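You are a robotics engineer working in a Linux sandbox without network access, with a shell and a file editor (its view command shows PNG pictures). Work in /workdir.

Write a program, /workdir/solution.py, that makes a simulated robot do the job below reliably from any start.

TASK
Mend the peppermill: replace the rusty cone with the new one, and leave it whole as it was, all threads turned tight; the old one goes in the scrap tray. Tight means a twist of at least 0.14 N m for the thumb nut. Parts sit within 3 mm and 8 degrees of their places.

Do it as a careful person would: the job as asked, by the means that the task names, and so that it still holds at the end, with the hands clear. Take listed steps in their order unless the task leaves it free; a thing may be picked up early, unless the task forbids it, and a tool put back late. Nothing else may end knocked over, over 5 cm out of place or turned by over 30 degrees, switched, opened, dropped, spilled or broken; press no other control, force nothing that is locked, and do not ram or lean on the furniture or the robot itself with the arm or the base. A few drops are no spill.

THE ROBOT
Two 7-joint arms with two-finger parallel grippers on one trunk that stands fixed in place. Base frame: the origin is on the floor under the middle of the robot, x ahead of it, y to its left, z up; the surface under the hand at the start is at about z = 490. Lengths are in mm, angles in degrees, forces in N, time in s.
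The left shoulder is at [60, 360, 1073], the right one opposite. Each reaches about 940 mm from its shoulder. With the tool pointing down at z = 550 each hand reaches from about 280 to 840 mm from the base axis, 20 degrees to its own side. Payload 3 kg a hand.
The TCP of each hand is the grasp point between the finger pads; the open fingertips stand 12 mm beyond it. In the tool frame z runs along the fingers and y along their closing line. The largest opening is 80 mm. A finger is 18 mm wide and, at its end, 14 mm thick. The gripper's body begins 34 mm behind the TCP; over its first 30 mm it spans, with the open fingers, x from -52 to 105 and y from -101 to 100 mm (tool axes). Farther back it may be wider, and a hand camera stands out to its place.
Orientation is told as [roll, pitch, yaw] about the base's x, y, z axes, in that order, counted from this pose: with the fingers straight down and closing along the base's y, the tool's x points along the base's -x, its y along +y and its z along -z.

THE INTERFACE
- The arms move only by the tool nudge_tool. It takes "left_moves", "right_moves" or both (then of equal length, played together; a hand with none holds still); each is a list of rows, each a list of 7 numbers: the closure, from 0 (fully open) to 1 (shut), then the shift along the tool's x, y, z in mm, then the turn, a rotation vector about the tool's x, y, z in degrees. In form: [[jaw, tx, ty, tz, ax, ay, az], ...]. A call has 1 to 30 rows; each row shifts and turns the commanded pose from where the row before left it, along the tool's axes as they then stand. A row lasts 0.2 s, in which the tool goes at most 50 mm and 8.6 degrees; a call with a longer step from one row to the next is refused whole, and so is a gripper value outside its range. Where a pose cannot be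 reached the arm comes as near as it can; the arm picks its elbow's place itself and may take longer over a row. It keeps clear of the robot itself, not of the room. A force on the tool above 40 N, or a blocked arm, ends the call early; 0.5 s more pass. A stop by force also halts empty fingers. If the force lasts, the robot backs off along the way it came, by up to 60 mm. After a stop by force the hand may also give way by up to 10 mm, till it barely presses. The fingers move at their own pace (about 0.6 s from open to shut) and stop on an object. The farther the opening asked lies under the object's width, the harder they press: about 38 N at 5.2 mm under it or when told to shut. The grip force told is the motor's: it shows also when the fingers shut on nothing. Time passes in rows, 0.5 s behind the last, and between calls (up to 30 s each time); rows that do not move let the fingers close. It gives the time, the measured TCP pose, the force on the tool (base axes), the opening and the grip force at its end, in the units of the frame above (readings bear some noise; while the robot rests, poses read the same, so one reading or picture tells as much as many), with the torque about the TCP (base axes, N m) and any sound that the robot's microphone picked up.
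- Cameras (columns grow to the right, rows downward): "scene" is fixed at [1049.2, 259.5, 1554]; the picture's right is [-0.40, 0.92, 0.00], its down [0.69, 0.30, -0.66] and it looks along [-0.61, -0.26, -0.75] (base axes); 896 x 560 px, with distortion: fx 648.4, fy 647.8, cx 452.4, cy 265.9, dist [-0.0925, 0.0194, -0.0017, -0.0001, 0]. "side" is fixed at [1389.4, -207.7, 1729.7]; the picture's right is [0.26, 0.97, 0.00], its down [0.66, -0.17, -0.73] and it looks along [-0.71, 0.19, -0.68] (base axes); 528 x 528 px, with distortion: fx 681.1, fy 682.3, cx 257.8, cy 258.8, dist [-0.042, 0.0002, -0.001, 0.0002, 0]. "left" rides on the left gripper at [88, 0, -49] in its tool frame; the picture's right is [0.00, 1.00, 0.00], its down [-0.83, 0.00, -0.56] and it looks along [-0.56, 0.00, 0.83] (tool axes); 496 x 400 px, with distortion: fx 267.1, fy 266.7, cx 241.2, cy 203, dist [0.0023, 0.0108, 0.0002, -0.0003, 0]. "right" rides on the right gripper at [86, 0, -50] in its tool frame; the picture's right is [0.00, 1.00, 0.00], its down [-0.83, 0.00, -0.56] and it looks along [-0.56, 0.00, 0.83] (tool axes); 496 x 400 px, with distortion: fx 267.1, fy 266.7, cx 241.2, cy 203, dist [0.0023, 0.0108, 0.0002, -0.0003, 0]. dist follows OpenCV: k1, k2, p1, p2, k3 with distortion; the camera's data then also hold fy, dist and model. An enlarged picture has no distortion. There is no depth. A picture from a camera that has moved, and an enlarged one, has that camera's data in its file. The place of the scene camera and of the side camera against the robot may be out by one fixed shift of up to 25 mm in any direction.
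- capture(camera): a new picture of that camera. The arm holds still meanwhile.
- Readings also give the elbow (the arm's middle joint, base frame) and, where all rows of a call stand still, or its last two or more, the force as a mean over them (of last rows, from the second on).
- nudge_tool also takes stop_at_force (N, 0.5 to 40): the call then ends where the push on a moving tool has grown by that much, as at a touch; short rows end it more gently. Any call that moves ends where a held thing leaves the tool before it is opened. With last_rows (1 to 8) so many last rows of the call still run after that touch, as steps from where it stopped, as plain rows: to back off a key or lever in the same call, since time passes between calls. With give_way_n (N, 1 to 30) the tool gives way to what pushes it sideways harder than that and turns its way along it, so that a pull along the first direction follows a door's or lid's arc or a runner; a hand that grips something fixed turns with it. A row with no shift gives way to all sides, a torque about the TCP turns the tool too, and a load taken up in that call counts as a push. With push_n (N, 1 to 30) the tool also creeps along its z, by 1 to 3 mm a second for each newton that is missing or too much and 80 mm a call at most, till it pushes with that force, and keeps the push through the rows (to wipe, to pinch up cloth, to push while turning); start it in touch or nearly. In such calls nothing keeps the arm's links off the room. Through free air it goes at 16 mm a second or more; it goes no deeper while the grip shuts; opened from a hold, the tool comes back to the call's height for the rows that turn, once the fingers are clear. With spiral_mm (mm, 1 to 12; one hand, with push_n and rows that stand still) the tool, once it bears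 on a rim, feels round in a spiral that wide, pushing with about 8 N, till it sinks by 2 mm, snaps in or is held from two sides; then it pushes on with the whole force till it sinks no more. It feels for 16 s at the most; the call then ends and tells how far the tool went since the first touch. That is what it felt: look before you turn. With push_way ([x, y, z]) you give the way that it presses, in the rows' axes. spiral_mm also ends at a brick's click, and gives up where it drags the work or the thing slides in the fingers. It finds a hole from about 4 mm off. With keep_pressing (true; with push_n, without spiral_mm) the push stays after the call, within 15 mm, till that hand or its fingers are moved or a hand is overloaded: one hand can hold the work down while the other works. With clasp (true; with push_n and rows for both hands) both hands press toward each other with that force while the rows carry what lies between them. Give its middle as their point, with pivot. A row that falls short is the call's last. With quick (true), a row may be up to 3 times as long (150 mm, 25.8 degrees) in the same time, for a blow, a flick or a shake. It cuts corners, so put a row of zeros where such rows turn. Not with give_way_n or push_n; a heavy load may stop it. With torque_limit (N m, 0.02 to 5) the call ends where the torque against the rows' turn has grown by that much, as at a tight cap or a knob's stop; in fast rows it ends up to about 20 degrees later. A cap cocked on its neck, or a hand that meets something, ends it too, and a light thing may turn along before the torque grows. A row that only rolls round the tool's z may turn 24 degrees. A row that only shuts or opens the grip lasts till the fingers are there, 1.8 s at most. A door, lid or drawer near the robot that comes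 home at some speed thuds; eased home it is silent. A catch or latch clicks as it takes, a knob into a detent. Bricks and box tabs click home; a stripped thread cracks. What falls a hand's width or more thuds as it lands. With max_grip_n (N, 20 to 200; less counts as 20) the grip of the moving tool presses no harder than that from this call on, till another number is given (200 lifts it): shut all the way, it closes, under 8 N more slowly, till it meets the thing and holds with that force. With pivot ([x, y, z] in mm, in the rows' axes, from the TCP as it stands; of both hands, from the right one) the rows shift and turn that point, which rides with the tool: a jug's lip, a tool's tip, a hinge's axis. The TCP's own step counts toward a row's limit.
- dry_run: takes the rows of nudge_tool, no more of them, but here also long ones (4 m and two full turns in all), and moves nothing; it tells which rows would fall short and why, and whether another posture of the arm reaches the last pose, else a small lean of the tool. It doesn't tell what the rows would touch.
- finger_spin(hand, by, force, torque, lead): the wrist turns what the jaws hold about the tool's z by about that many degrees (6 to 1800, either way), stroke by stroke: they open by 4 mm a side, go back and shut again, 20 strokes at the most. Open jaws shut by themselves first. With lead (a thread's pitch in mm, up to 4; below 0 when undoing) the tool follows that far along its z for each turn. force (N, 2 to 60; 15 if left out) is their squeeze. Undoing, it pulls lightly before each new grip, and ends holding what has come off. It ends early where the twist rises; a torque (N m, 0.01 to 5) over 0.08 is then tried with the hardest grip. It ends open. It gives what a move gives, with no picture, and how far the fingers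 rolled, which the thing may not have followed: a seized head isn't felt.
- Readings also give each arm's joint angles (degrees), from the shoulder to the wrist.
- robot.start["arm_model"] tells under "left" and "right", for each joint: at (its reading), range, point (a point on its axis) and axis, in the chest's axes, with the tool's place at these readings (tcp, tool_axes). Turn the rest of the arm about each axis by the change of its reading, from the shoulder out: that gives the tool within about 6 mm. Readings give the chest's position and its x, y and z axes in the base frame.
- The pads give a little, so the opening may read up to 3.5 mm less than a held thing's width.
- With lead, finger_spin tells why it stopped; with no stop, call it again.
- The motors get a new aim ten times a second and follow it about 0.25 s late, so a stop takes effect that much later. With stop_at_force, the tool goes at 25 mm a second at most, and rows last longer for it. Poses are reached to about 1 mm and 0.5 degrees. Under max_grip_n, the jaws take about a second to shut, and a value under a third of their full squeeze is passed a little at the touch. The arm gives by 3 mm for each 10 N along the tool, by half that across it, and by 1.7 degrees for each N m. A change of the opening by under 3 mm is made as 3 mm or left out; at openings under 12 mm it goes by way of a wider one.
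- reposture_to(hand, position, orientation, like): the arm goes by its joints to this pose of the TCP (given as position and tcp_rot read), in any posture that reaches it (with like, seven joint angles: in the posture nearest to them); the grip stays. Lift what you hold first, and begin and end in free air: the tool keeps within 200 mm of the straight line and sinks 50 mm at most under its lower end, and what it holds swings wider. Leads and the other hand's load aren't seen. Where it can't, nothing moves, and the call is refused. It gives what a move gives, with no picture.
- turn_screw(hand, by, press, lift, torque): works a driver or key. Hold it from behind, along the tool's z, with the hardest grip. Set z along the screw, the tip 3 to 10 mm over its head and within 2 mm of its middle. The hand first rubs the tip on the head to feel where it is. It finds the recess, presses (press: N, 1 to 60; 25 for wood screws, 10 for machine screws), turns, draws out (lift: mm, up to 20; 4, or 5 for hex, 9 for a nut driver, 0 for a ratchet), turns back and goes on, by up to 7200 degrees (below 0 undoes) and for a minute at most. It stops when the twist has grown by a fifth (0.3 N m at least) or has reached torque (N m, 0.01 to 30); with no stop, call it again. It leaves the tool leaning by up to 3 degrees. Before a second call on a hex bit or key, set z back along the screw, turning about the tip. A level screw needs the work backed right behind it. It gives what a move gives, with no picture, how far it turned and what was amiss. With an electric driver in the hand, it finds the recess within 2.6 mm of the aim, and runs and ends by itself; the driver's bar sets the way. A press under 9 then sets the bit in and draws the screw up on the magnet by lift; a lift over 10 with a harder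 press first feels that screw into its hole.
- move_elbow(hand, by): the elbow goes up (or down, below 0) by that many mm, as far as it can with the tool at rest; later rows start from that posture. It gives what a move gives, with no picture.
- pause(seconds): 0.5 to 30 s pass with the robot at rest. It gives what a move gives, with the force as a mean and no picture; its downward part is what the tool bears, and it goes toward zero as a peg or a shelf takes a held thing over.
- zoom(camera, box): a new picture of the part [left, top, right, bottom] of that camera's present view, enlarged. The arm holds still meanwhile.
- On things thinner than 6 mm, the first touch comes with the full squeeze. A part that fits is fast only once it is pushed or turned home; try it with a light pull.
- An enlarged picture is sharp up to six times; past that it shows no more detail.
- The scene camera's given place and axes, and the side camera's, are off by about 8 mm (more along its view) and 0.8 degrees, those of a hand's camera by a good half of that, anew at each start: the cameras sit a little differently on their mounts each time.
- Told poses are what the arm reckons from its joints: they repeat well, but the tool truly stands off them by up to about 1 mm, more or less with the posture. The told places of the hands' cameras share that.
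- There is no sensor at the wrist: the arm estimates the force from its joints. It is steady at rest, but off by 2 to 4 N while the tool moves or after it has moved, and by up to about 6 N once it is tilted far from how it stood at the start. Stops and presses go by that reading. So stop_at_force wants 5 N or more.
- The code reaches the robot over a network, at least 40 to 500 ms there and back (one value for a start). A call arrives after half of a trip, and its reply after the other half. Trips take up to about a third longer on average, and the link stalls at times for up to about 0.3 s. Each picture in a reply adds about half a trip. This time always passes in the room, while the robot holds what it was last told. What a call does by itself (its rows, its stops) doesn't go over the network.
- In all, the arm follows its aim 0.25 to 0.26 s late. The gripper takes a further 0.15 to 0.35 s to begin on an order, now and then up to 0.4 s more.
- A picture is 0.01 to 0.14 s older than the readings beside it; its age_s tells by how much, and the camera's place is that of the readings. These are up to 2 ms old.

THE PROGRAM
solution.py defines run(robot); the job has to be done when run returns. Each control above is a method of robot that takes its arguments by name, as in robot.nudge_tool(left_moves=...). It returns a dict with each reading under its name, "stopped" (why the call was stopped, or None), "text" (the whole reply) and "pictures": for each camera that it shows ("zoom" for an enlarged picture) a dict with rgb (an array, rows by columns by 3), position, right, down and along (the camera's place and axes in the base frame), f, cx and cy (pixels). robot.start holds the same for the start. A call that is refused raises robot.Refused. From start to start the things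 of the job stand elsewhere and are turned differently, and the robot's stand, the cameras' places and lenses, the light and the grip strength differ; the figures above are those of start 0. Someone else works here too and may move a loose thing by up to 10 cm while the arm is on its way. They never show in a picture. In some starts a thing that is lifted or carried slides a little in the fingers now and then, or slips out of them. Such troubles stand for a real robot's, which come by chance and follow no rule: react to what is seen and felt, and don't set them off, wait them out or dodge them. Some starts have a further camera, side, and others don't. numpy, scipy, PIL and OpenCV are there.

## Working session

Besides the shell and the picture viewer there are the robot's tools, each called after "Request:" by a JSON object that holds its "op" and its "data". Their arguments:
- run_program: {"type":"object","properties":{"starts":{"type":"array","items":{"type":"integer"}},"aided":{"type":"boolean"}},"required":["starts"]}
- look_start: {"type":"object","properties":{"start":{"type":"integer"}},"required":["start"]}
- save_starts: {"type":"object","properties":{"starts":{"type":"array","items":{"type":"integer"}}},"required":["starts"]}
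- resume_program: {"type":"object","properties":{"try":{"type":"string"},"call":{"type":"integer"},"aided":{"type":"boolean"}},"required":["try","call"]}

Start 0 reads:
time_s: 0.0
left_position: [531.6, 277.2, 1164.9]
left_tcp_rot: [0.0, 0.0, -0.1]
left_wrist_force: [0.0, 0.0, 0.0]
left_wrist_torque: [0.0, 0.0, 0.0]
left_opening: 80.1
left_gripper_force: 0.0
left_joint angles: [5.0, -14.9, 4.4, 121.0, 1.2, 73.8, 8.9]
left_elbow: [58.0, 354.1, 1400.1]
right_position: [587.2, -217.0, 1203.4]
right_tcp_rot: [0.1, 0.1, -0.1]
right_wrist_force: [0.0, 0.0, 0.0]
right_wrist_torque: [0.0, 0.0, 0.0]
right_opening: 80.1
right_gripper_force: 0.2
right_joint angles: [9.7, -2.9, 5.3, 102.4, 0.4, 80.5, 15.0]
right_elbow: [124.0, -340.9, 1392.9]
chest position: [-0.0, -0.0, 1073.1]
chest axes: [[1.0, -0.0004, 0.0], [0.0004, 1.0, 0.0], [0.0, 0.0, 1.0]]
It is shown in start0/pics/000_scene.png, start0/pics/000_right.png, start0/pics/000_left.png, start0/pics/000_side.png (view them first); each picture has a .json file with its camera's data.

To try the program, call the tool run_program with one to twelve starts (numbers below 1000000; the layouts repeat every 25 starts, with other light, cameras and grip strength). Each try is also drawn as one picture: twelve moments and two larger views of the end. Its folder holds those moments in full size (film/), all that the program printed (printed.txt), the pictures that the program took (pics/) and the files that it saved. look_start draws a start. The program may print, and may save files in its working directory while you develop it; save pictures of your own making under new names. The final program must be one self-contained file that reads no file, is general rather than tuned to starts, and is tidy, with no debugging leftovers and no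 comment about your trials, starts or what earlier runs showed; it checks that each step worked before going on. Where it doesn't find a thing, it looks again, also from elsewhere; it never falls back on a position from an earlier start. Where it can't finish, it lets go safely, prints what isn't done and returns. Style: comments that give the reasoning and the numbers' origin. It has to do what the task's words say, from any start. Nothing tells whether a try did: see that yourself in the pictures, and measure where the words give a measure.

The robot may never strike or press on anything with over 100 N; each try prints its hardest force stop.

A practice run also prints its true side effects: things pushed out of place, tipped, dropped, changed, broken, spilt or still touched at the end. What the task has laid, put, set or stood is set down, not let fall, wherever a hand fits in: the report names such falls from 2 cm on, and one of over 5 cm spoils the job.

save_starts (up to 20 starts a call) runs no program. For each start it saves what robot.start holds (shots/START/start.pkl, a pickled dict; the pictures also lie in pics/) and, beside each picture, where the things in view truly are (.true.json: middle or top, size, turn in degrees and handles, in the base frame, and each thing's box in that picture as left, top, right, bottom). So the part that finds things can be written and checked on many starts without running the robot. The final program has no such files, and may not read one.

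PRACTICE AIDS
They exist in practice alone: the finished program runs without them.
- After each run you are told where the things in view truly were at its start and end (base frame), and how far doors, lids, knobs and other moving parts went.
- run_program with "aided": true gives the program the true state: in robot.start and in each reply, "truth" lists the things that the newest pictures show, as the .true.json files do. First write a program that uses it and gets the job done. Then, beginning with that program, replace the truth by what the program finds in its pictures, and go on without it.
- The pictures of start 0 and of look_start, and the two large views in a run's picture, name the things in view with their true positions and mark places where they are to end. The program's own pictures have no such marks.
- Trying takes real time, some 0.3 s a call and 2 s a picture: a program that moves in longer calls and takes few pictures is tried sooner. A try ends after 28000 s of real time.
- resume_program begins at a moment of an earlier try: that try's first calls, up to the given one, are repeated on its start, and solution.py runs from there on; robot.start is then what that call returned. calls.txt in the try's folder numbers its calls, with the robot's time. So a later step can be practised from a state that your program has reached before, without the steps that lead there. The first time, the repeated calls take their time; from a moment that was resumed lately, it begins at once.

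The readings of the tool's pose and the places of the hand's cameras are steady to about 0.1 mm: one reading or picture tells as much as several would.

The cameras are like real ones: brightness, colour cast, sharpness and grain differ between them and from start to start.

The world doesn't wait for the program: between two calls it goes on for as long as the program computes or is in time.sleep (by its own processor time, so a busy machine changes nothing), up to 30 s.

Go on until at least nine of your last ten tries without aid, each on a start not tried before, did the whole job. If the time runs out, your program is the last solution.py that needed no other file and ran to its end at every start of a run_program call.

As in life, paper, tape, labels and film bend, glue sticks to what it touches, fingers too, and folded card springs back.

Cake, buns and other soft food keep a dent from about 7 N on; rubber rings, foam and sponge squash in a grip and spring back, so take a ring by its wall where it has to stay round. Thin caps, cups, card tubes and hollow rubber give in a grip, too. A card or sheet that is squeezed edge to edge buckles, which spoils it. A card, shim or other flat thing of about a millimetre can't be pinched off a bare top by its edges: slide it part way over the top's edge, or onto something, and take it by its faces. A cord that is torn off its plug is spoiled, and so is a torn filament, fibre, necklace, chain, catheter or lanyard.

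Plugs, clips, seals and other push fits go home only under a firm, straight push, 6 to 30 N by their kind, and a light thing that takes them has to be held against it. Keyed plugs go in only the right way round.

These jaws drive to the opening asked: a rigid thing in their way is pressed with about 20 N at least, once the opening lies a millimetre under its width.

```bash
cd /workdir; ls -laR . | head -50; for f in start0/pics/*.json; do echo $f; cat $f; echo; done; nproc; free -g; python3 -c "import cv2, scipy, numpy; print(cv2.__version__, scipy.__version__, numpy.__version__)"
```

```text
.:
total 16
drwxr-xr-x  4 agent agent 4096 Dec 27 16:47 .
drwxr-xr-x 22 root  root  4096 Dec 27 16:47 ..
drwxr-xr-x  2 agent agent 4096 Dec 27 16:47 pics
drwxr-xr-x  3 agent agent 4096 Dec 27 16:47 start0

./pics:
total 8
drwxr-xr-x 2 agent agent 4096 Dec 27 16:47 .
drwxr-xr-x 4 agent agent 4096 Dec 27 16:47 ..

./start0:
total 12
drwxr-xr-x 3 agent agent 4096 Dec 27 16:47 .
drwxr-xr-x 4 agent agent 4096 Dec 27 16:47 ..
drwxr-xr-x 2 agent agent 4096 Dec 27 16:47 pics

./start0/pics:
total 1696
drwxr-xr-x 2 agent agent   4096 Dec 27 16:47 .
drwxr-xr-x 3 agent agent   4096 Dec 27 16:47 ..
-rw-r--r-- 1 agent agent    271 Jan  1  1970 000_left.json
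-rw-r--r-- 1 agent agent 264078 Jan  1  1970 000_left.png
-rw-r--r-- 1 agent agent    272 Jan  1  1970 000_right.json
-rw-r--r-- 1 agent agent 293262 Jan  1  1970 000_right.png
-rw-r--r-- 1 agent agent    277 Jan  1  1970 000_scene.json
-rw-r--r-- 1 agent agent 750086 Jan  1  1970 000_scene.png
-rw-r--r-- 1 agent agent    273 Jan  1  1970 000_side.json
-rw-r--r-- 1 agent agent 393800 Jan  1  1970 000_side.png
start0/pics/000_left.json
{"position": [443.6, 277.8, 1214.0], "right": [0.0011, 1.0, 0.0013], "down": [0.8269, -0.0016, 0.5624], "along": [0.5624, 0.0004, -0.8269], "f": 267.1, "cx": 241.2, "cy": 203.0, "fy": 266.7, "dist": [0.0023, 0.0108, 0.0002, -0.0003, 0], "model": "radial", "age_s": 0.044}
start0/pics/000_right.json
{"position": [500.8, -216.4, 1253.0], "right": [0.0009, 1.0, 0.0025], "down": [0.8276, -0.0021, 0.5614], "along": [0.5614, 0.0015, -0.8276], "f": 267.1, "cx": 241.2, "cy": 203.0, "fy": 266.7, "dist": [0.0023, 0.0108, 0.0002, -0.0003, 0], "model": "radial", "age_s": 0.033}
start0/pics/000_scene.json
{"position": [1049.2, 259.5, 1554.0], "right": [-0.3992, 0.9169, 0.0], "down": [0.6888, 0.2999, -0.6601], "along": [-0.6052, -0.2635, -0.7512], "f": 648.4, "cx": 452.4, "cy": 265.9, "fy": 647.8, "dist": [-0.0925, 0.0194, -0.0017, -0.0001, 0], "model": "radial", "age_s": 0.042}
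start0/pics/000_side.json
{"position": [1389.4, -207.7, 1729.7], "right": [0.2556, 0.9668, 0.0], "down": [0.656, -0.1734, -0.7346], "along": [-0.7102, 0.1878, -0.6785], "f": 681.1, "cx": 257.8, "cy": 258.8, "fy": 682.3, "dist": [-0.042, 0.0002, -0.001, 0.0002, 0], "model": "radial", "age_s": 0.047}
2
               total        used        free      shared  buff/cache   available
Mem:               3           0           3           0           0           3
Swap:              0           0           0
4.12.0 1.16.1 2.3.5
```

View /workdir/start0/pics/000_scene.png

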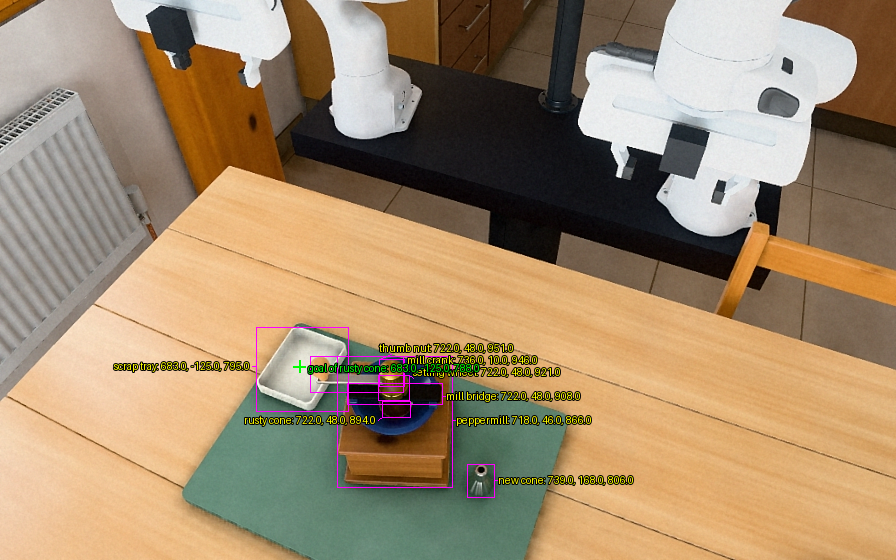

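View /workdir/start0/pics/000_right.png

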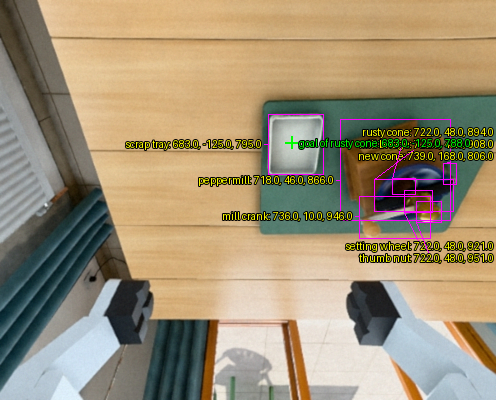

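View /workdir/start0/pics/000_left.png

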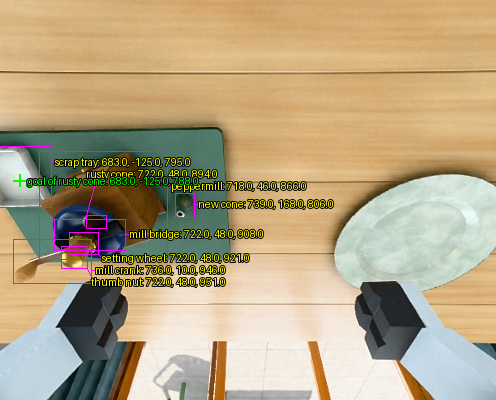

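View /workdir/start0/pics/000_side.png

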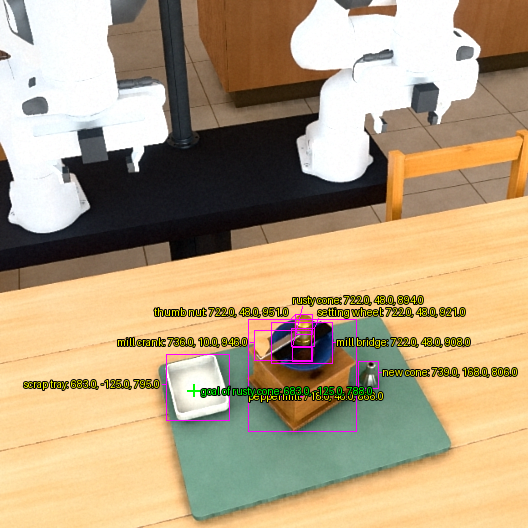

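Request:
{"op": "save_starts", "data": {"starts": [0,1,2,3,4,5,6,7,8,9,10,11,12,13,14]}}

```text
shots/0: start.pkl, pics/000_scene.true.json, pics/000_right.true.json, pics/000_left.true.json, pics/000_side.true.json
shots/1: start.pkl, pics/000_scene.true.json, pics/000_right.true.json, pics/000_left.true.json, pics/000_side.true.json
shots/2: start.pkl, pics/000_scene.true.json, pics/000_right.true.json, pics/000_left.true.json, pics/000_side.true.json
shots/3: start.pkl, pics/000_scene.true.json, pics/000_right.true.json, pics/000_left.true.json, pics/000_side.true.json
shots/4: start.pkl, pics/000_scene.true.json, pics/000_right.true.json, pics/000_left.true.json, pics/000_side.true.json
shots/5: start.pkl, pics/000_scene.true.json, pics/000_right.true.json, pics/000_left.true.json, pics/000_side.true.json
shots/6: start.pkl, pics/000_scene.true.json, pics/000_right.true.json, pics/000_left.true.json, pics/000_side.true.json
shots/7: start.pkl, pics/000_scene.true.json, pics/000_right.true.json, pics/000_left.true.json, pics/000_side.true.json
shots/8: start.pkl, pics/000_scene.true.json, pics/000_right.true.json, pics/000_left.true.json, pics/000_side.true.json
shots/9: start.pkl, pics/000_scene.true.json, pics/000_right.true.json, pics/000_left.true.json, pics/000_side.true.json
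shots/10: start.pkl, pics/000_scene.true.json, pics/000_right.true.json, pics/000_left.true.json, pics/000_side.true.json
shots/11: start.pkl, pics/000_scene.true.json, pics/000_right.true.json, pics/000_left.true.json, pics/000_side.true.json
shots/12: start.pkl, pics/000_scene.true.json, pics/000_right.true.json, pics/000_left.true.json, pics/000_side.true.json
shots/13: start.pkl, pics/000_scene.true.json, pics/000_right.true.json, pics/000_left.true.json, pics/000_side.true.json
shots/14: start.pkl, pics/000_scene.true.json, pics/000_right.true.json, pics/000_left.true.json, pics/000_side.true.json
```

```bash
cd /workdir; ls shots/0 shots/0/pics; cat shots/0/pics/000_scene.true.json; echo; python3 -c "
import pickle
d=pickle.load(open('shots/0/start.pkl','rb'))
for k,v in d.items():
    if k=='pictures':
        for c,p in v.items(): print(c,{a:(b if a!='rgb' else b.shape) for a,b in p.items()})
    else: print(k,repr(v))
"
```

```text
shots/0:
pics
start.pkl

shots/0/pics:
000_left.json
000_left.png
000_left.true.json
000_right.json
000_right.png
000_right.true.json
000_scene.json
000_scene.png
000_scene.true.json
000_side.json
000_side.png
000_side.true.json
{"time_s": 0.0, "things": [{"name": "peppermill", "centre": [718.0, 46.0, 866.0], "size": [132.0, 141.0, 164.0], "yaw": -69.0, "tilt": 0, "foot_top_z": [784.0, 948.0], "box": [337, 356, 452, 487]}, {"name": "new cone", "centre": [739.0, 168.0, 806.0], "size": [34.0, 32.0, 44.0], "yaw": -175.0, "tilt": 0, "foot_top_z": [784.0, 828.0], "box": [467, 464, 494, 497]}, {"name": "mill bridge", "centre": [722.0, 48.0, 908.0], "size": [112.0, 28.0, 13.0], "yaw": -69.0, "tilt": 0, "foot_top_z": [902.0, 915.0], "box": [347, 383, 442, 404]}, {"name": "setting wheel", "centre": [722.0, 48.0, 921.0], "size": [36.0, 34.0,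 10.0], "yaw": -69.0, "tilt": 1, "foot_top_z": [916.0, 926.0], "box": [378, 375, 409, 400]}, {"name": "mill crank", "centre": [736.0, 10.0, 946.0], "size": [104.0, 23.0, 41.0], "yaw": -69.0, "tilt": 2, "foot_top_z": [924.0, 968.0], "box": [310, 356, 403, 392]}, {"name": "thumb nut", "centre": [722.0, 48.0, 951.0], "size": [27.0, 27.0, 22.0], "yaw": -69.0, "tilt": 0, "foot_top_z": [940.0, 962.0], "box": [379, 359, 404, 386]}, {"name": "rusty cone", "centre": [722.0, 48.0, 894.0], "size": [34.0, 32.0, 44.0], "yaw": -69.0, "tilt": 0, "foot_top_z": [872.0, 916.0], "box": [382, 401, 410, 417]}, {"name": "scrap tray", "top": [683.0, -125.0, 788.0], "size": [84.0, 104.0], "yaw": -89.0}, {"name": "scrap tray", "centre": [683.0, -125.0, 795.0], "size": [90.0, 110.0, 22.0], "yaw": -89.0, "tilt": 0, "foot_top_z": [784.0, 806.0], "box": [256, 327, 348, 411]}]}
stopped None
text 'time_s: 0.0\nleft_position: [531.6, 277.2, 1164.9]\nleft_tcp_rot: [0.0, 0.0, -0.1]\nleft_wrist_force: [0.0, 0.0, 0.0]\nleft_wrist_torque: [0.0, 0.0, 0.0]\nleft_opening: 80.1\nleft_gripper_force: 0.0\nleft_joint angles: [5.0, -14.9, 4.4, 121.0, 1.2, 73.8, 8.9]\nleft_elbow: [58.0, 354.1, 1400.1]\nright_position: [587.2, -217.0, 1203.4]\nright_tcp_rot: [0.1, 0.1, -0.1]\nright_wrist_force: [0.0, 0.0, 0.0]\nright_wrist_torque: [0.0, 0.0, 0.0]\nright_opening: 80.1\nright_gripper_force: 0.2\nright_joint angles: [9.7, -2.9, 5.3, 102.4, 0.4, 80.5, 15.0]\nright_elbow: [124.0, -340.9, 1392.9]\nchest position: [-0.0, -0.0, 1073.1]\nchest axes: [[1.0, -0.0004, 0.0], [0.0004, 1.0, 0.0], [0.0, 0.0, 1.0]]'
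time_s 0.0
left_position [531.6, 277.2, 1164.9]
left_tcp_rot [0.0, 0.0, -0.1]
left_wrist_force [0.0, 0.0, 0.0]
left_wrist_torque [0.0, 0.0, 0.0]
left_opening 80.1
left_gripper_force 0.0
left_joint angles [5.0, -14.9, 4.4, 121.0, 1.2, 73.8, 8.9]
left_elbow [58.0, 354.1, 1400.1]
right_position [587.2, -217.0, 1203.4]
right_tcp_rot [0.1, 0.1, -0.1]
right_wrist_force [0.0, 0.0, 0.0]
right_wrist_torque [0.0, 0.0, 0.0]
right_opening 80.1
right_gripper_force 0.2
right_joint angles [9.7, -2.9, 5.3, 102.4, 0.4, 80.5, 15.0]
right_elbow [124.0, -340.9, 1392.9]
chest position [-0.0, -0.0, 1073.1]
chest axes [[1.0, -0.0004, 0.0], [0.0004, 1.0, 0.0], [0.0, 0.0, 1.0]]
scene {'position': array([1049.2,  259.5, 1554. ]), 'right': array([-0.3992,  0.9169,  0.    ]), 'down': array([ 0.6888,  0.2999, -0.6601]), 'along': array([-0.6052, -0.2635, -0.7512]), 'f': 648.4, 'cx': 452.4, 'cy': 265.9, 'fy': 647.8, 'dist': array([-0.0925,  0.0194, -0.0017, -0.0001,  0.    ]), 'model': 'radial', 'age_s': 0.042, 'rgb': (560, 896, 3)}
right {'position': array([ 500.8, -216.4, 1253. ]), 'right': array([9.0e-04, 1.0e+00, 2.5e-03]), 'down': array([ 0.8276, -0.0021,  0.5614]), 'along': array([ 0.5614,  0.0015, -0.8276]), 'f': 267.1, 'cx': 241.2, 'cy': 203.0, 'fy': 266.7, 'dist': array([ 0.0023,  0.0108,  0.0002, -0.0003,  0.    ]), 'model': 'radial', 'age_s': 0.033, 'rgb': (400, 496, 3)}
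left {'position': array([ 443.6,  277.8, 1214. ]), 'right': array([0.0011, 1.    , 0.0013]), 'down': array([ 0.8269, -0.0016,  0.5624]), 'along': array([ 5.624e-01,  4.000e-04, -8.269e-01]), 'f': 267.1, 'cx': 241.2, 'cy': 203.0, 'fy': 266.7, 'dist': array([ 0.0023,  0.0108,  0.0002, -0.0003,  0.    ]), 'model': 'radial', 'age_s': 0.044, 'rgb': (400, 496, 3)}
side {'position': array([1389.4, -207.7, 1729.7]), 'right': array([0.2556, 0.9668, 0.    ]), 'down': array([ 0.656 , -0.1734, -0.7346]), 'along': array([-0.7102,  0.1878, -0.6785]), 'f': 681.1, 'cx': 257.8, 'cy': 258.8, 'fy': 682.3, 'dist': array([-0.042 ,  0.0002, -0.001 ,  0.0002,  0.    ]), 'model': 'radial', 'age_s': 0.047, 'rgb': (528, 528, 3)}
arm_model {'left': {'at': [5.02, -14.89, 4.39, 121.04, 1.19, 73.83, 8.9], 'range': [[-164.0, 164.0], [-99.0, 99.0], [-164.0, 164.0], [6.0, 174.0], [-164.0, 164.0], [-33.0, 179.0], [-209.0, 119.0]], 'point': [[60.0, 360.0, 0.0], [60.0, 360.0, 0.0], [-20.9, 367.1, 305.4], [57.7, 353.9, 326.5], [444.5, 291.4, 298.7], [444.5, 291.4, 298.7], [531.4, 277.7, 191.7]], 'axis': [[0.0, 0.0, -1.0], [0.0875, 0.9962, 0.0], [0.256, -0.0225, -0.9664], [0.1609, 0.9868, 0.0197], [-0.9487, 0.1491, 0.2787], [0.1552, 0.9879, -0.0004], [0.0003, 0.0003, 1.0]], 'slides': [False, False, False, False, False, False, False], 'tcp': [531.4, 277.6, 91.7], 'tool_axes': [[-1.0, 0.0005, 0.0003], [0.0005, 1.0, -0.0003], [-0.0003, -0.0003, -1.0]]}, 'right': {'at': [9.74, -2.93, 5.28, 102.45, 0.36, 80.52, 14.99], 'range': [[-164.0, 164.0], [-99.0, 99.0], [-164.0, 164.0], [6.0, 174.0], [-164.0, 164.0], [-33.0, 179.0], [-209.0, 119.0]], 'point': [[60.0, -360.0, 0.0], [60.0, -360.0, 0.0], [44.1, -362.7, 315.6], [123.7, -341.4, 319.8], [502.6, -239.6, 337.6], [502.6, -239.6, 337.6], [587.5, -216.8, 230.5]], 'axis':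 [[0.0, 0.0, 1.0], [-0.1692, 0.9856, 0.0], [-0.0503, -0.0086, 0.9987], [-0.2591, 0.9658, -0.0047], [0.9527, 0.2548, -0.1656], [-0.2581, 0.9661, 0.0015], [-0.0013, 0.0012, -1.0]], 'slides': [False, False, False, False, False, False, False], 'tcp': [587.4, -216.7, 130.5], 'tool_axes': [[-1.0, 0.0007, 0.0013], [0.0007, 1.0, 0.0012], [-0.0013, 0.0012, -1.0]]}}
```

```bash
cd /workdir; python3 -c "
import pickle,json
for s in range(15):
    d=pickle.load(open(f'shots/{s}/start.pkl','rb'))
    print(s, list(d['pictures']), d['left_position'], d['left_tcp_rot'], d['right_position'], d['right_tcp_rot'], d['chest position'], d['pictures']['scene']['position'])
    t=json.load(open(f'shots/{s}/pics/000_scene.true.json'))
    for o in (t if isinstance(t,list) else t.get('things',t)):
        print('    ',o)
" | head -70
```

```text
0 ['scene', 'right', 'left', 'side'] [531.6, 277.2, 1164.9] [0.0, 0.0, -0.1] [587.2, -217.0, 1203.4] [0.1, 0.1, -0.1] [-0.0, -0.0, 1073.1] [1049.2  259.5 1554. ]
     {'name': 'peppermill', 'centre': [718.0, 46.0, 866.0], 'size': [132.0, 141.0, 164.0], 'yaw': -69.0, 'tilt': 0, 'foot_top_z': [784.0, 948.0], 'box': [337, 356, 452, 487]}
     {'name': 'new cone', 'centre': [739.0, 168.0, 806.0], 'size': [34.0, 32.0, 44.0], 'yaw': -175.0, 'tilt': 0, 'foot_top_z': [784.0, 828.0], 'box': [467, 464, 494, 497]}
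     {'name': 'mill bridge', 'centre': [722.0, 48.0, 908.0], 'size': [112.0, 28.0, 13.0], 'yaw': -69.0, 'tilt': 0, 'foot_top_z': [902.0, 915.0], 'box': [347, 383, 442, 404]}
     {'name': 'setting wheel', 'centre': [722.0, 48.0, 921.0], 'size': [36.0, 34.0, 10.0], 'yaw': -69.0, 'tilt': 1, 'foot_top_z': [916.0, 926.0], 'box': [378, 375, 409, 400]}
     {'name': 'mill crank', 'centre': [736.0, 10.0, 946.0], 'size': [104.0, 23.0, 41.0], 'yaw': -69.0, 'tilt': 2, 'foot_top_z': [924.0, 968.0], 'box': [310, 356, 403, 392]}
     {'name': 'thumb nut', 'centre': [722.0, 48.0, 951.0], 'size': [27.0, 27.0, 22.0], 'yaw': -69.0, 'tilt': 0, 'foot_top_z': [940.0, 962.0], 'box': [379, 359, 404, 386]}
     {'name': 'rusty cone', 'centre': [722.0, 48.0, 894.0], 'size': [34.0, 32.0, 44.0], 'yaw': -69.0, 'tilt': 0, 'foot_top_z': [872.0, 916.0], 'box': [382, 401, 410, 417]}
     {'name': 'scrap tray', 'top': [683.0, -125.0, 788.0], 'size': [84.0, 104.0], 'yaw': -89.0}
     {'name': 'scrap tray', 'centre': [683.0, -125.0, 795.0], 'size': [90.0, 110.0, 22.0], 'yaw': -89.0, 'tilt': 0, 'foot_top_z': [784.0, 806.0], 'box': [256, 327, 348, 411]}
1 ['scene', 'right', 'left', 'side'] [609.8, 295.9, 1210.9] [0.0, 0.0, 0.0] [505.6, -206.7, 1162.0] [-0.1, 0.0, 0.0] [0.1, 0.0, 1072.9] [1001.2 -317.6 1571.7]
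     {'name': 'peppermill', 'centre': [759.0, 104.0, 866.0], 'size': [132.0, 141.0, 164.0], 'yaw': -114.0, 'tilt': 0, 'foot_top_z': [784.0, 948.0], 'box': [505, 342, 639, 476]}
     {'name': 'new cone', 'centre': [765.0, 272.0, 806.0], 'size': [34.0, 32.0, 44.0], 'yaw': -56.0, 'tilt': 0, 'foot_top_z': [784.0, 828.0], 'box': [630, 339, 653, 369]}
     {'name': 'mill bridge', 'centre': [763.0, 102.0, 908.0], 'size': [112.0, 28.0, 13.0], 'yaw': -114.0, 'tilt': 0, 'foot_top_z': [902.0, 915.0], 'box': [533, 357, 620, 393]}
     {'name': 'setting wheel', 'centre': [763.0, 102.0, 921.0], 'size': [36.0, 34.0, 10.0], 'yaw': -114.0, 'tilt': 1, 'foot_top_z': [916.0, 926.0], 'box': [565, 356, 594, 382]}
     {'name': 'mill crank', 'centre': [747.0, 65.0, 946.0], 'size': [104.0, 23.0, 41.0], 'yaw': -114.0, 'tilt': 2, 'foot_top_z': [924.0, 968.0], 'box': [511, 357, 590, 384]}
     {'name': 'thumb nut', 'centre': [763.0, 102.0, 951.0], 'size': [27.0, 27.0, 22.0], 'yaw': -114.0, 'tilt': 0, 'foot_top_z': [940.0, 962.0], 'box': [570, 343, 594, 368]}
     {'name': 'rusty cone', 'centre': [763.0, 102.0, 894.0], 'size': [34.0, 32.0, 44.0], 'yaw': -114.0, 'tilt': 0, 'foot_top_z': [872.0, 916.0], 'box': [561, 383, 587, 399]}
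     {'name': 'scrap tray', 'top': [729.0, -72.0, 788.0], 'size': [84.0, 104.0], 'yaw': -90.0}
2 ['scene', 'right', 'left', 'side'] [490.9, 222.6, 1204.2] [0.0, 0.0, 0.0] [478.9, -231.6, 1104.5] [0.0, 0.1, 0.0] [0.1, -0.1, 1073.0] [ 987.1  755.1 1738.2]
     {'name': 'peppermill', 'centre': [767.0, 52.0, 866.0], 'size': [132.0, 141.0, 164.0], 'yaw': -72.0, 'tilt': 0, 'foot_top_z': [784.0, 948.0], 'box': [303, 315, 419, 435]}
     {'name': 'new cone', 'centre': [707.0, 185.0, 806.0], 'size': [34.0, 32.0, 44.0], 'yaw': -11.0, 'tilt': 0, 'foot_top_z': [784.0, 828.0], 'box': [423, 413, 444, 442]}
     {'name': 'mill bridge', 'centre': [771.0, 54.0, 908.0], 'size': [112.0, 28.0, 13.0], 'yaw': -72.0, 'tilt': 0, 'foot_top_z': [902.0, 915.0], 'box': [329, 320, 386, 366]}
     {'name': 'setting wheel', 'centre': [771.0, 54.0, 921.0], 'size': [36.0, 34.0, 10.0], 'yaw': -72.0, 'tilt': 1, 'foot_top_z': [916.0, 926.0], 'box': [345, 326, 369, 345]}
     {'name': 'mill crank', 'centre': [784.0, 16.0, 946.0], 'size': [104.0, 23.0, 41.0], 'yaw': -72.0, 'tilt': 2, 'foot_top_z': [924.0, 968.0], 'box': [313, 286, 364, 338]}
     {'name': 'thumb nut', 'centre': [771.0, 54.0, 951.0], 'size': [27.0, 27.0, 22.0], 'yaw': -72.0, 'tilt': 0, 'foot_top_z': [940.0, 962.0], 'box': [345, 313, 365, 333]}
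     {'name': 'rusty cone', 'centre': [771.0, 54.0, 894.0], 'size': [34.0, 32.0, 44.0], 'yaw': -72.0, 'tilt': 0, 'foot_top_z': [872.0, 916.0], 'box': [348, 349, 367, 362]}
     {'name': 'scrap tray', 'top': [701.0, -99.0, 788.0], 'size': [84.0, 104.0], 'yaw': -83.0}
     {'name': 'scrap tray', 'centre': [701.0, -99.0, 795.0], 'size': [90.0, 110.0, 22.0], 'yaw': -83.0, 'tilt': 0, 'foot_top_z': [784.0, 806.0], 'box': [329, 283, 402, 327]}
3 ['scene', 'right', 'left', 'side'] [467.6, 250.7, 1186.4] [0.0, 0.0, 0.0] [515.5, -93.9, 1190.1] [0.0, 0.0, -0.1] [0.0, -0.0, 1073.0] [1102.4   91.4 1560.1]
     {'name': 'peppermill', 'centre': [763.0, 182.0, 866.0], 'size': [132.0, 141.0, 164.0], 'yaw': -95.0, 'tilt': 0, 'foot_top_z': [784.0, 948.0], 'box': [457, 401, 582, 547]}
     {'name': 'new cone', 'centre': [743.0, 315.0, 806.0], 'size': [34.0, 32.0, 44.0], 'yaw': 7.0, 'tilt': 0, 'foot_top_z': [784.0, 828.0], 'box': [607, 444, 636, 479]}
     {'name': 'mill bridge', 'centre': [767.0, 181.0, 908.0], 'size': [112.0, 28.0, 13.0], 'yaw': -95.0, 'tilt': 0, 'foot_top_z': [902.0, 915.0], 'box': [469, 431, 575, 455]}
     {'name': 'setting wheel', 'centre': [767.0, 181.0, 921.0], 'size': [36.0, 34.0, 10.0], 'yaw': -95.0, 'tilt': 1, 'foot_top_z': [916.0, 926.0], 'box': [506, 422, 541, 452]}
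     {'name': 'mill crank', 'centre': [763.0, 141.0, 946.0], 'size': [104.0, 23.0, 41.0], 'yaw': -95.0, 'tilt': 2, 'foot_top_z': [924.0, 967.0], 'box': [435, 402, 535, 442]}
     {'name': 'thumb nut', 'centre': [767.0, 181.0, 951.0], 'size': [27.0, 27.0, 22.0], 'yaw': -95.0, 'tilt': 0, 'foot_top_z': [940.0, 962.0], 'box': [511, 406, 539, 437]}
     {'name': 'rusty cone', 'centre': [767.0, 181.0, 894.0], 'size': [34.0, 32.0, 44.0], 'yaw': -95.0, 'tilt': 0, 'foot_top_z': [872.0, 916.0], 'box': [505, 451, 536, 469]}
     {'name': 'scrap tray', 'top': [685.0, -24.0, 788.0], 'size': [84.0, 104.0], 'yaw': -89.0}
     {'name': 'scrap tray', 'centre': [685.0, -24.0, 795.0], 'size': [90.0, 110.0, 22.0], 'yaw': -89.0, 'tilt': 0, 'foot_top_z': [784.0, 806.0], 'box': [307, 386, 384, 473]}
4 ['scene', 'right', 'left', 'side'] [577.2, 293.3, 1137.1] [0.0, 0.0, 0.0] [642.2, -158.1, 1141.0] [0.0, 0.0, 0.0] [0.2, -0.1, 1073.0] [1210.7  636.9 1889.7]
     {'name': 'peppermill', 'centre': [792.0, 163.0, 866.0], 'size': [132.0, 141.0, 164.0], 'yaw': -89.0, 'tilt': 0, 'foot_top_z': [784.0, 948.0], 'box': [361, 296, 471, 414]}
     {'name': 'new cone', 'centre': [829.0, 389.0, 782.0], 'size': [34.0, 32.0, 44.0], 'yaw': -2.0, 'tilt': 104, 'foot_top_z': [761.0, 803.0], 'box': [488, 447, 518, 476]}
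     {'name': 'mill bridge', 'centre': [796.0, 164.0, 908.0], 'size': [112.0, 28.0, 13.0], 'yaw': -89.0, 'tilt': 0, 'foot_top_z': [902.0, 915.0], 'box': [386, 309, 445, 355]}
     {'name': 'setting wheel', 'centre': [796.0, 164.0, 921.0], 'size': [36.0, 34.0, 10.0], 'yaw': -89.0, 'tilt': 1, 'foot_top_z': [916.0, 927.0], 'box': [403, 317, 427, 336]}
     {'name': 'mill crank', 'centre': [797.0, 123.0, 945.0], 'size': [104.0, 23.0, 41.0], 'yaw': -89.0, 'tilt': 2, 'foot_top_z': [923.0, 968.0], 'box': [369, 277, 422, 329]}
     {'name': 'thumb nut', 'centre': [796.0, 164.0, 951.0], 'size': [27.0, 27.0, 22.0], 'yaw': -89.0, 'tilt': 0, 'foot_top_z': [940.0, 962.0], 'box': [405, 306, 423, 326]}
     {'name': 'rusty cone', 'centre': [796.0, 164.0, 894.0], 'size': [34.0, 32.0, 44.0], 'yaw': -89.0, 'tilt': 0, 'foot_top_z': [872.0, 916.0], 'box': [406, 335, 423, 349]}
     {'name': 'scrap tray', 'top': [775.0, -28.0, 788.0], 'size': [84.0, 104.0], 'yaw': -90.0}
     {'name': 'scrap tray', 'centre': [775.0, -28.0, 795.0], 'size': [90.0, 110.0, 22.0], 'yaw': -90.0, 'tilt': 0, 'foot_top_z': [784.0, 806.0], 'box': [314, 261, 388, 327]}
5 ['scene', 'right', 'left', 'side'] [571.1, 383.2, 1193.7] [0.0, 0.0, 0.0] [662.3, -165.1, 1173.2] [-0.1, 0.0, -0.1] [-0.0, 0.0, 1073.0] [1260.6 -152.4 1392.9]
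     {'name': 'peppermill', 'centre': [805.0, 150.0, 866.0], 'size': [132.0, 141.0, 164.0], 'yaw': -110.0, 'tilt': 0, 'foot_top_z': [784.0, 948.0], 'box': [521, 408, 677, 574]}
     {'name': 'new cone', 'centre': [724.0, 280.0, 806.0], 'size': [34.0, 32.0, 44.0], 'yaw': -92.0, 'tilt': 0, 'foot_top_z': [784.0, 828.0], 'box': [644, 410, 663, 449]}
     {'name': 'mill bridge', 'centre': [810.0, 149.0, 908.0], 'size': [112.0, 28.0, 13.0], 'yaw': -110.0, 'tilt': 0, 'foot_top_z': [902.0, 915.0], 'box': [541, 431, 659, 455]}
     {'name': 'setting wheel', 'centre': [810.0, 149.0, 921.0], 'size': [36.0, 34.0, 10.0], 'yaw': -110.0, 'tilt': 1, 'foot_top_z': [916.0, 926.0], 'box': [582, 420, 621, 446]}
     {'name': 'mill crank', 'centre': [796.0, 111.0, 946.0], 'size': [104.0, 23.0, 41.0], 'yaw': -110.0, 'tilt': 2, 'foot_top_z': [924.0, 968.0], 'box': [506, 392, 616, 434]}
     {'name': 'thumb nut', 'centre': [810.0, 149.0, 951.0], 'size': [27.0, 27.0, 22.0], 'yaw': -110.0, 'tilt': 0, 'foot_top_z': [940.0, 962.0], 'box': [588, 392, 620, 423]}
     {'name': 'rusty cone', 'centre': [810.0, 149.0, 894.0], 'size': [34.0, 32.0, 44.0], 'yaw': -110.0, 'tilt': 0, 'foot_top_z': [872.0, 916.0], 'box': [580, 452, 614, 476]}
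     {'name': 'scrap tray', 'top': [677.0, -27.0, 788.0], 'size': [84.0, 104.0], 'yaw': -92.0}
     {'name': 'scrap tray', 'centre': [677.0, -27.0, 795.0], 'size': [90.0, 110.0, 22.0], 'yaw': -92.0, 'tilt': 0, 'foot_top_z': [784.0, 806.0], 'box': [343, 433, 444, 530]}
6 ['scene', 'right', 'left', 'side'] [518.7, 221.8, 1125.0] [0.0, 0.0, 0.0] [517.1, -254.3, 1192.9] [0.0, 0.0, -0.1] [0.0, -0.0, 1073.1] [1213.  -254.2 1472.4]
     {'name': 'peppermill', 'centre': [762.0, 12.0, 866.0], 'size': [132.0, 141.0, 164.0], 'yaw': -74.0, 'tilt': 0, 'foot_top_z': [784.0, 948.0], 'box': [468, 332, 636, 504]}
     {'name': 'new cone', 'centre': [799.0, 134.0, 806.0], 'size': [34.0, 32.0, 44.0], 'yaw': -72.0, 'tilt': 0, 'foot_top_z': [784.0, 828.0], 'box': [636, 401, 666, 441]}
     {'name': 'mill bridge', 'centre': [766.0, 14.0, 908.0], 'size': [112.0, 28.0, 13.0], 'yaw': -74.0, 'tilt': 0, 'foot_top_z': [902.0, 915.0], 'box': [509, 336, 601, 397]}
     {'name': 'setting wheel', 'centre': [766.0, 14.0, 921.0], 'size': [36.0, 34.0, 10.0], 'yaw': -73.0, 'tilt': 1, 'foot_top_z': [916.0, 927.0], 'box': [541, 342, 575, 372]}
     {'name': 'mill crank', 'centre': [778.0, -25.0, 945.0], 'size': [104.0, 23.0, 41.0], 'yaw': -73.0, 'tilt': 2, 'foot_top_z': [923.0, 968.0], 'box': [484, 345, 570, 392]}
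     {'name': 'thumb nut', 'centre': [766.0, 14.0, 951.0], 'size': [27.0, 27.0, 22.0], 'yaw': -74.0, 'tilt': 0, 'foot_top_z': [940.0, 962.0], 'box': [545, 322, 574, 351]}
     {'name': 'rusty cone', 'centre': [766.0, 14.0, 894.0], 'size': [34.0, 32.0, 44.0], 'yaw': -74.0, 'tilt': 0, 'foot_top_z': [872.0, 916.0], 'box': [540, 376, 569, 396]}
     {'name': 'scrap tray', 'top': [742.0, -129.0, 788.0], 'size': [84.0, 104.0], 'yaw': -84.0}
7 ['scene', 'right', 'left', 'side'] [618.8, 289.1, 1140.9] [0.0, 0.0, 0.0] [583.6, -167.7, 1167.2] [0.0, 0.0, 0.0] [0.1, -0.0, 1073.1] [1152.4   40.4 1465.7]
     {'name': 'peppermill', 'centre': [725.0, 119.0, 866.0], 'size': [132.0, 141.0, 164.0], 'yaw': -63.0, 'tilt': 0, 'foot_top_z': [784.0, 948.0], 'box': [427, 387, 603, 574]}Exception ignored on flushing sys.stdout:
BrokenPipeError: [Errno 32] Broken pipe
```

```bash
cd /workdir; python3 -c "
import pickle,json
for s in range(15):
    d=pickle.load(open(f'shots/{s}/start.pkl','rb'))
    T={}
    for c in d['pictures']:
        t=json.load(open(f'shots/{s}/pics/000_{c}.true.json'))
        for o in t['things']:
            if 'centre' in o: T[o['name']]=o
    print(s, list(d['pictures']), d['pictures']['scene']['position'], d['pictures']['scene']['rgb'].shape,d['pictures']['scene']['f'])
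    print('    ', ' | '.join(f\"{k}: {T[k]['centre']} {T[k]['yaw']} t{T[k]['tilt']}\" for k in T if k not in ('mill bridge','setting wheel','rusty cone','peppermill')))
"
python3 -c "
import pickle,cv2,numpy as np
ims=[]
for s in range(15):
    d=pickle.load(open(f'/workdir/shots/{s}/start.pkl','rb'))
    im=cv2.resize(d['pictures']['scene']['rgb'][:,:,::-1],(640,400)).copy()
    cv2.putText(im,str(s),(10,30),0,1,(0,0,255),2)
    ims.append(im)
cv2.imwrite('/tmp/m1.png',np.vstack([np.hstack(ims[i*3:i*3+3]) for i in range(3)]))
cv2.imwrite('/tmp/m2.png',np.vstack([np.hstack(ims[i*3:i*3+3]) for i in range(3,5)]))
"
```

```text
0 ['scene', 'right', 'left', 'side'] [1049.2  259.5 1554. ] (560, 896, 3) 648.4
     new cone: [739.0, 168.0, 806.0] -175.0 t0 | mill crank: [736.0, 10.0, 946.0] -69.0 t2 | thumb nut: [722.0, 48.0, 951.0] -69.0 t0 | scrap tray: [683.0, -125.0, 795.0] -89.0 t0
1 ['scene', 'right', 'left', 'side'] [1001.2 -317.6 1571.7] (560, 896, 3) 643.5
     new cone: [765.0, 272.0, 806.0] -56.0 t0 | mill crank: [747.0, 65.0, 946.0] -114.0 t2 | thumb nut: [763.0, 102.0, 951.0] -114.0 t0
2 ['scene', 'right', 'left', 'side'] [ 987.1  755.1 1738.2] (560, 896, 3) 726.5
     new cone: [707.0, 185.0, 806.0] -11.0 t0 | mill crank: [784.0, 16.0, 946.0] -72.0 t2 | thumb nut: [771.0, 54.0, 951.0] -72.0 t0 | scrap tray: [701.0, -99.0, 795.0] -83.0 t0
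3 ['scene', 'right', 'left', 'side'] [1102.4   91.4 1560.1] (560, 896, 3) 683.3
     new cone: [743.0, 315.0, 806.0] 7.0 t0 | mill crank: [763.0, 141.0, 946.0] -95.0 t2 | thumb nut: [767.0, 181.0, 951.0] -95.0 t0 | scrap tray: [685.0, -24.0, 795.0] -89.0 t0
4 ['scene', 'right', 'left', 'side'] [1210.7  636.9 1889.7] (560, 896, 3) 726.5
     new cone: [829.0, 389.0, 782.0] -2.0 t104 | mill crank: [797.0, 123.0, 945.0] -89.0 t2 | thumb nut: [796.0, 164.0, 951.0] -89.0 t0 | scrap tray: [775.0, -28.0, 795.0] -90.0 t0
5 ['scene', 'right', 'left', 'side'] [1260.6 -152.4 1392.9] (560, 896, 3) 722.9
     new cone: [724.0, 280.0, 806.0] -92.0 t0 | mill crank: [796.0, 111.0, 946.0] -110.0 t2 | thumb nut: [810.0, 149.0, 951.0] -110.0 t0 | scrap tray: [677.0, -27.0, 795.0] -92.0 t0
6 ['scene', 'right', 'left', 'side'] [1213.  -254.2 1472.4] (560, 896, 3) 720.4
     new cone: [799.0, 134.0, 806.0] -72.0 t0 | mill crank: [778.0, -25.0, 945.0] -73.0 t2 | thumb nut: [766.0, 14.0, 951.0] -74.0 t0
7 ['scene', 'right', 'left', 'side'] [1152.4   40.4 1465.7] (560, 896, 3) 726.5
     new cone: [708.0, 250.0, 806.0] -168.0 t0 | mill crank: [747.0, 86.0, 946.0] -63.0 t2 | thumb nut: [729.0, 121.0, 951.0] -63.0 t0 | scrap tray: [638.0, -58.0, 795.0] -88.0 t0 | green work board: [707.0, 103.0, 777.0] -88.0 t0
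8 ['scene', 'right', 'left', 'side'] [1017.  -706.4 1830.2] (560, 896, 3) 726.5
     new cone: [789.0, 163.0, 806.0] -138.0 t0 | mill crank: [752.0, -24.0, 946.0] -118.0 t2 | thumb nut: [771.0, 11.0, 951.0] -118.0 t0 | scrap tray: [731.0, -153.0, 795.0] -87.0 t0
9 ['scene', 'right', 'left', 'side'] [ 670.9  529.7 1602.4] (560, 896, 3) 726.5
     new cone: [733.0, 256.0, 806.0] 140.0 t0 | mill crank: [767.0, 84.0, 946.0] -118.0 t2 | thumb nut: [785.0, 120.0, 951.0] -118.0 t0 | scrap tray: [696.0, -58.0, 795.0] -86.0 t0
10 ['scene', 'right', 'left', 'side'] [ 945.6 -492.6 1373.7] (560, 896, 3) 726.5
     new cone: [741.0, 366.0, 782.0] 141.0 t104 | mill crank: [734.0, 38.0, 946.0] -92.0 t2 | thumb nut: [736.0, 78.0, 951.0] -92.0 t0 | scrap tray: [678.0, -46.0, 795.0] -92.0 t0
11 ['scene', 'right', 'left', 'side'] [1006.  -299.8 1504.4] (560, 896, 3) 710.0
     new cone: [668.0, 279.0, 806.0] 152.0 t0 | mill crank: [746.0, 55.0, 946.0] -102.0 t2 | thumb nut: [754.0, 94.0, 951.0] -102.0 t0 | scrap tray: [633.0, -89.0, 795.0] -90.0 t0
12 ['scene', 'right', 'left', 'side'] [ 960.7 -246.8 1560.6] (560, 896, 3) 696.8
     new cone: [708.0, 248.0, 806.0] 1.0 t0 | mill crank: [727.0, 53.0, 946.0] -109.0 t2 | thumb nut: [741.0, 91.0, 951.0] -109.0 t0 | scrap tray: [623.0, -66.0, 795.0] -93.0 t0
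13 ['scene', 'right', 'left', 'side'] [1158.2 -381.1 1880.8] (560, 896, 3) 726.5
     new cone: [729.0, 149.0, 806.0] -131.0 t0 | mill crank: [698.0, -72.0, 945.0] -99.0 t2 | thumb nut: [704.0, -32.0, 951.0] -99.0 t0 | scrap tray: [692.0, -188.0, 795.0] -86.0 t0
14 ['scene', 'right', 'left', 'side'] [1106.  -311.5 1433.5] (560, 896, 3) 667.9
     new cone: [727.0, 105.0, 806.0] -108.0 t0 | mill crank: [702.0, -64.0, 946.0] -76.0 t2 | thumb nut: [693.0, -25.0, 951.0] -76.0 t0 | scrap tray: [676.0, -188.0, 795.0] -85.0 t0
```

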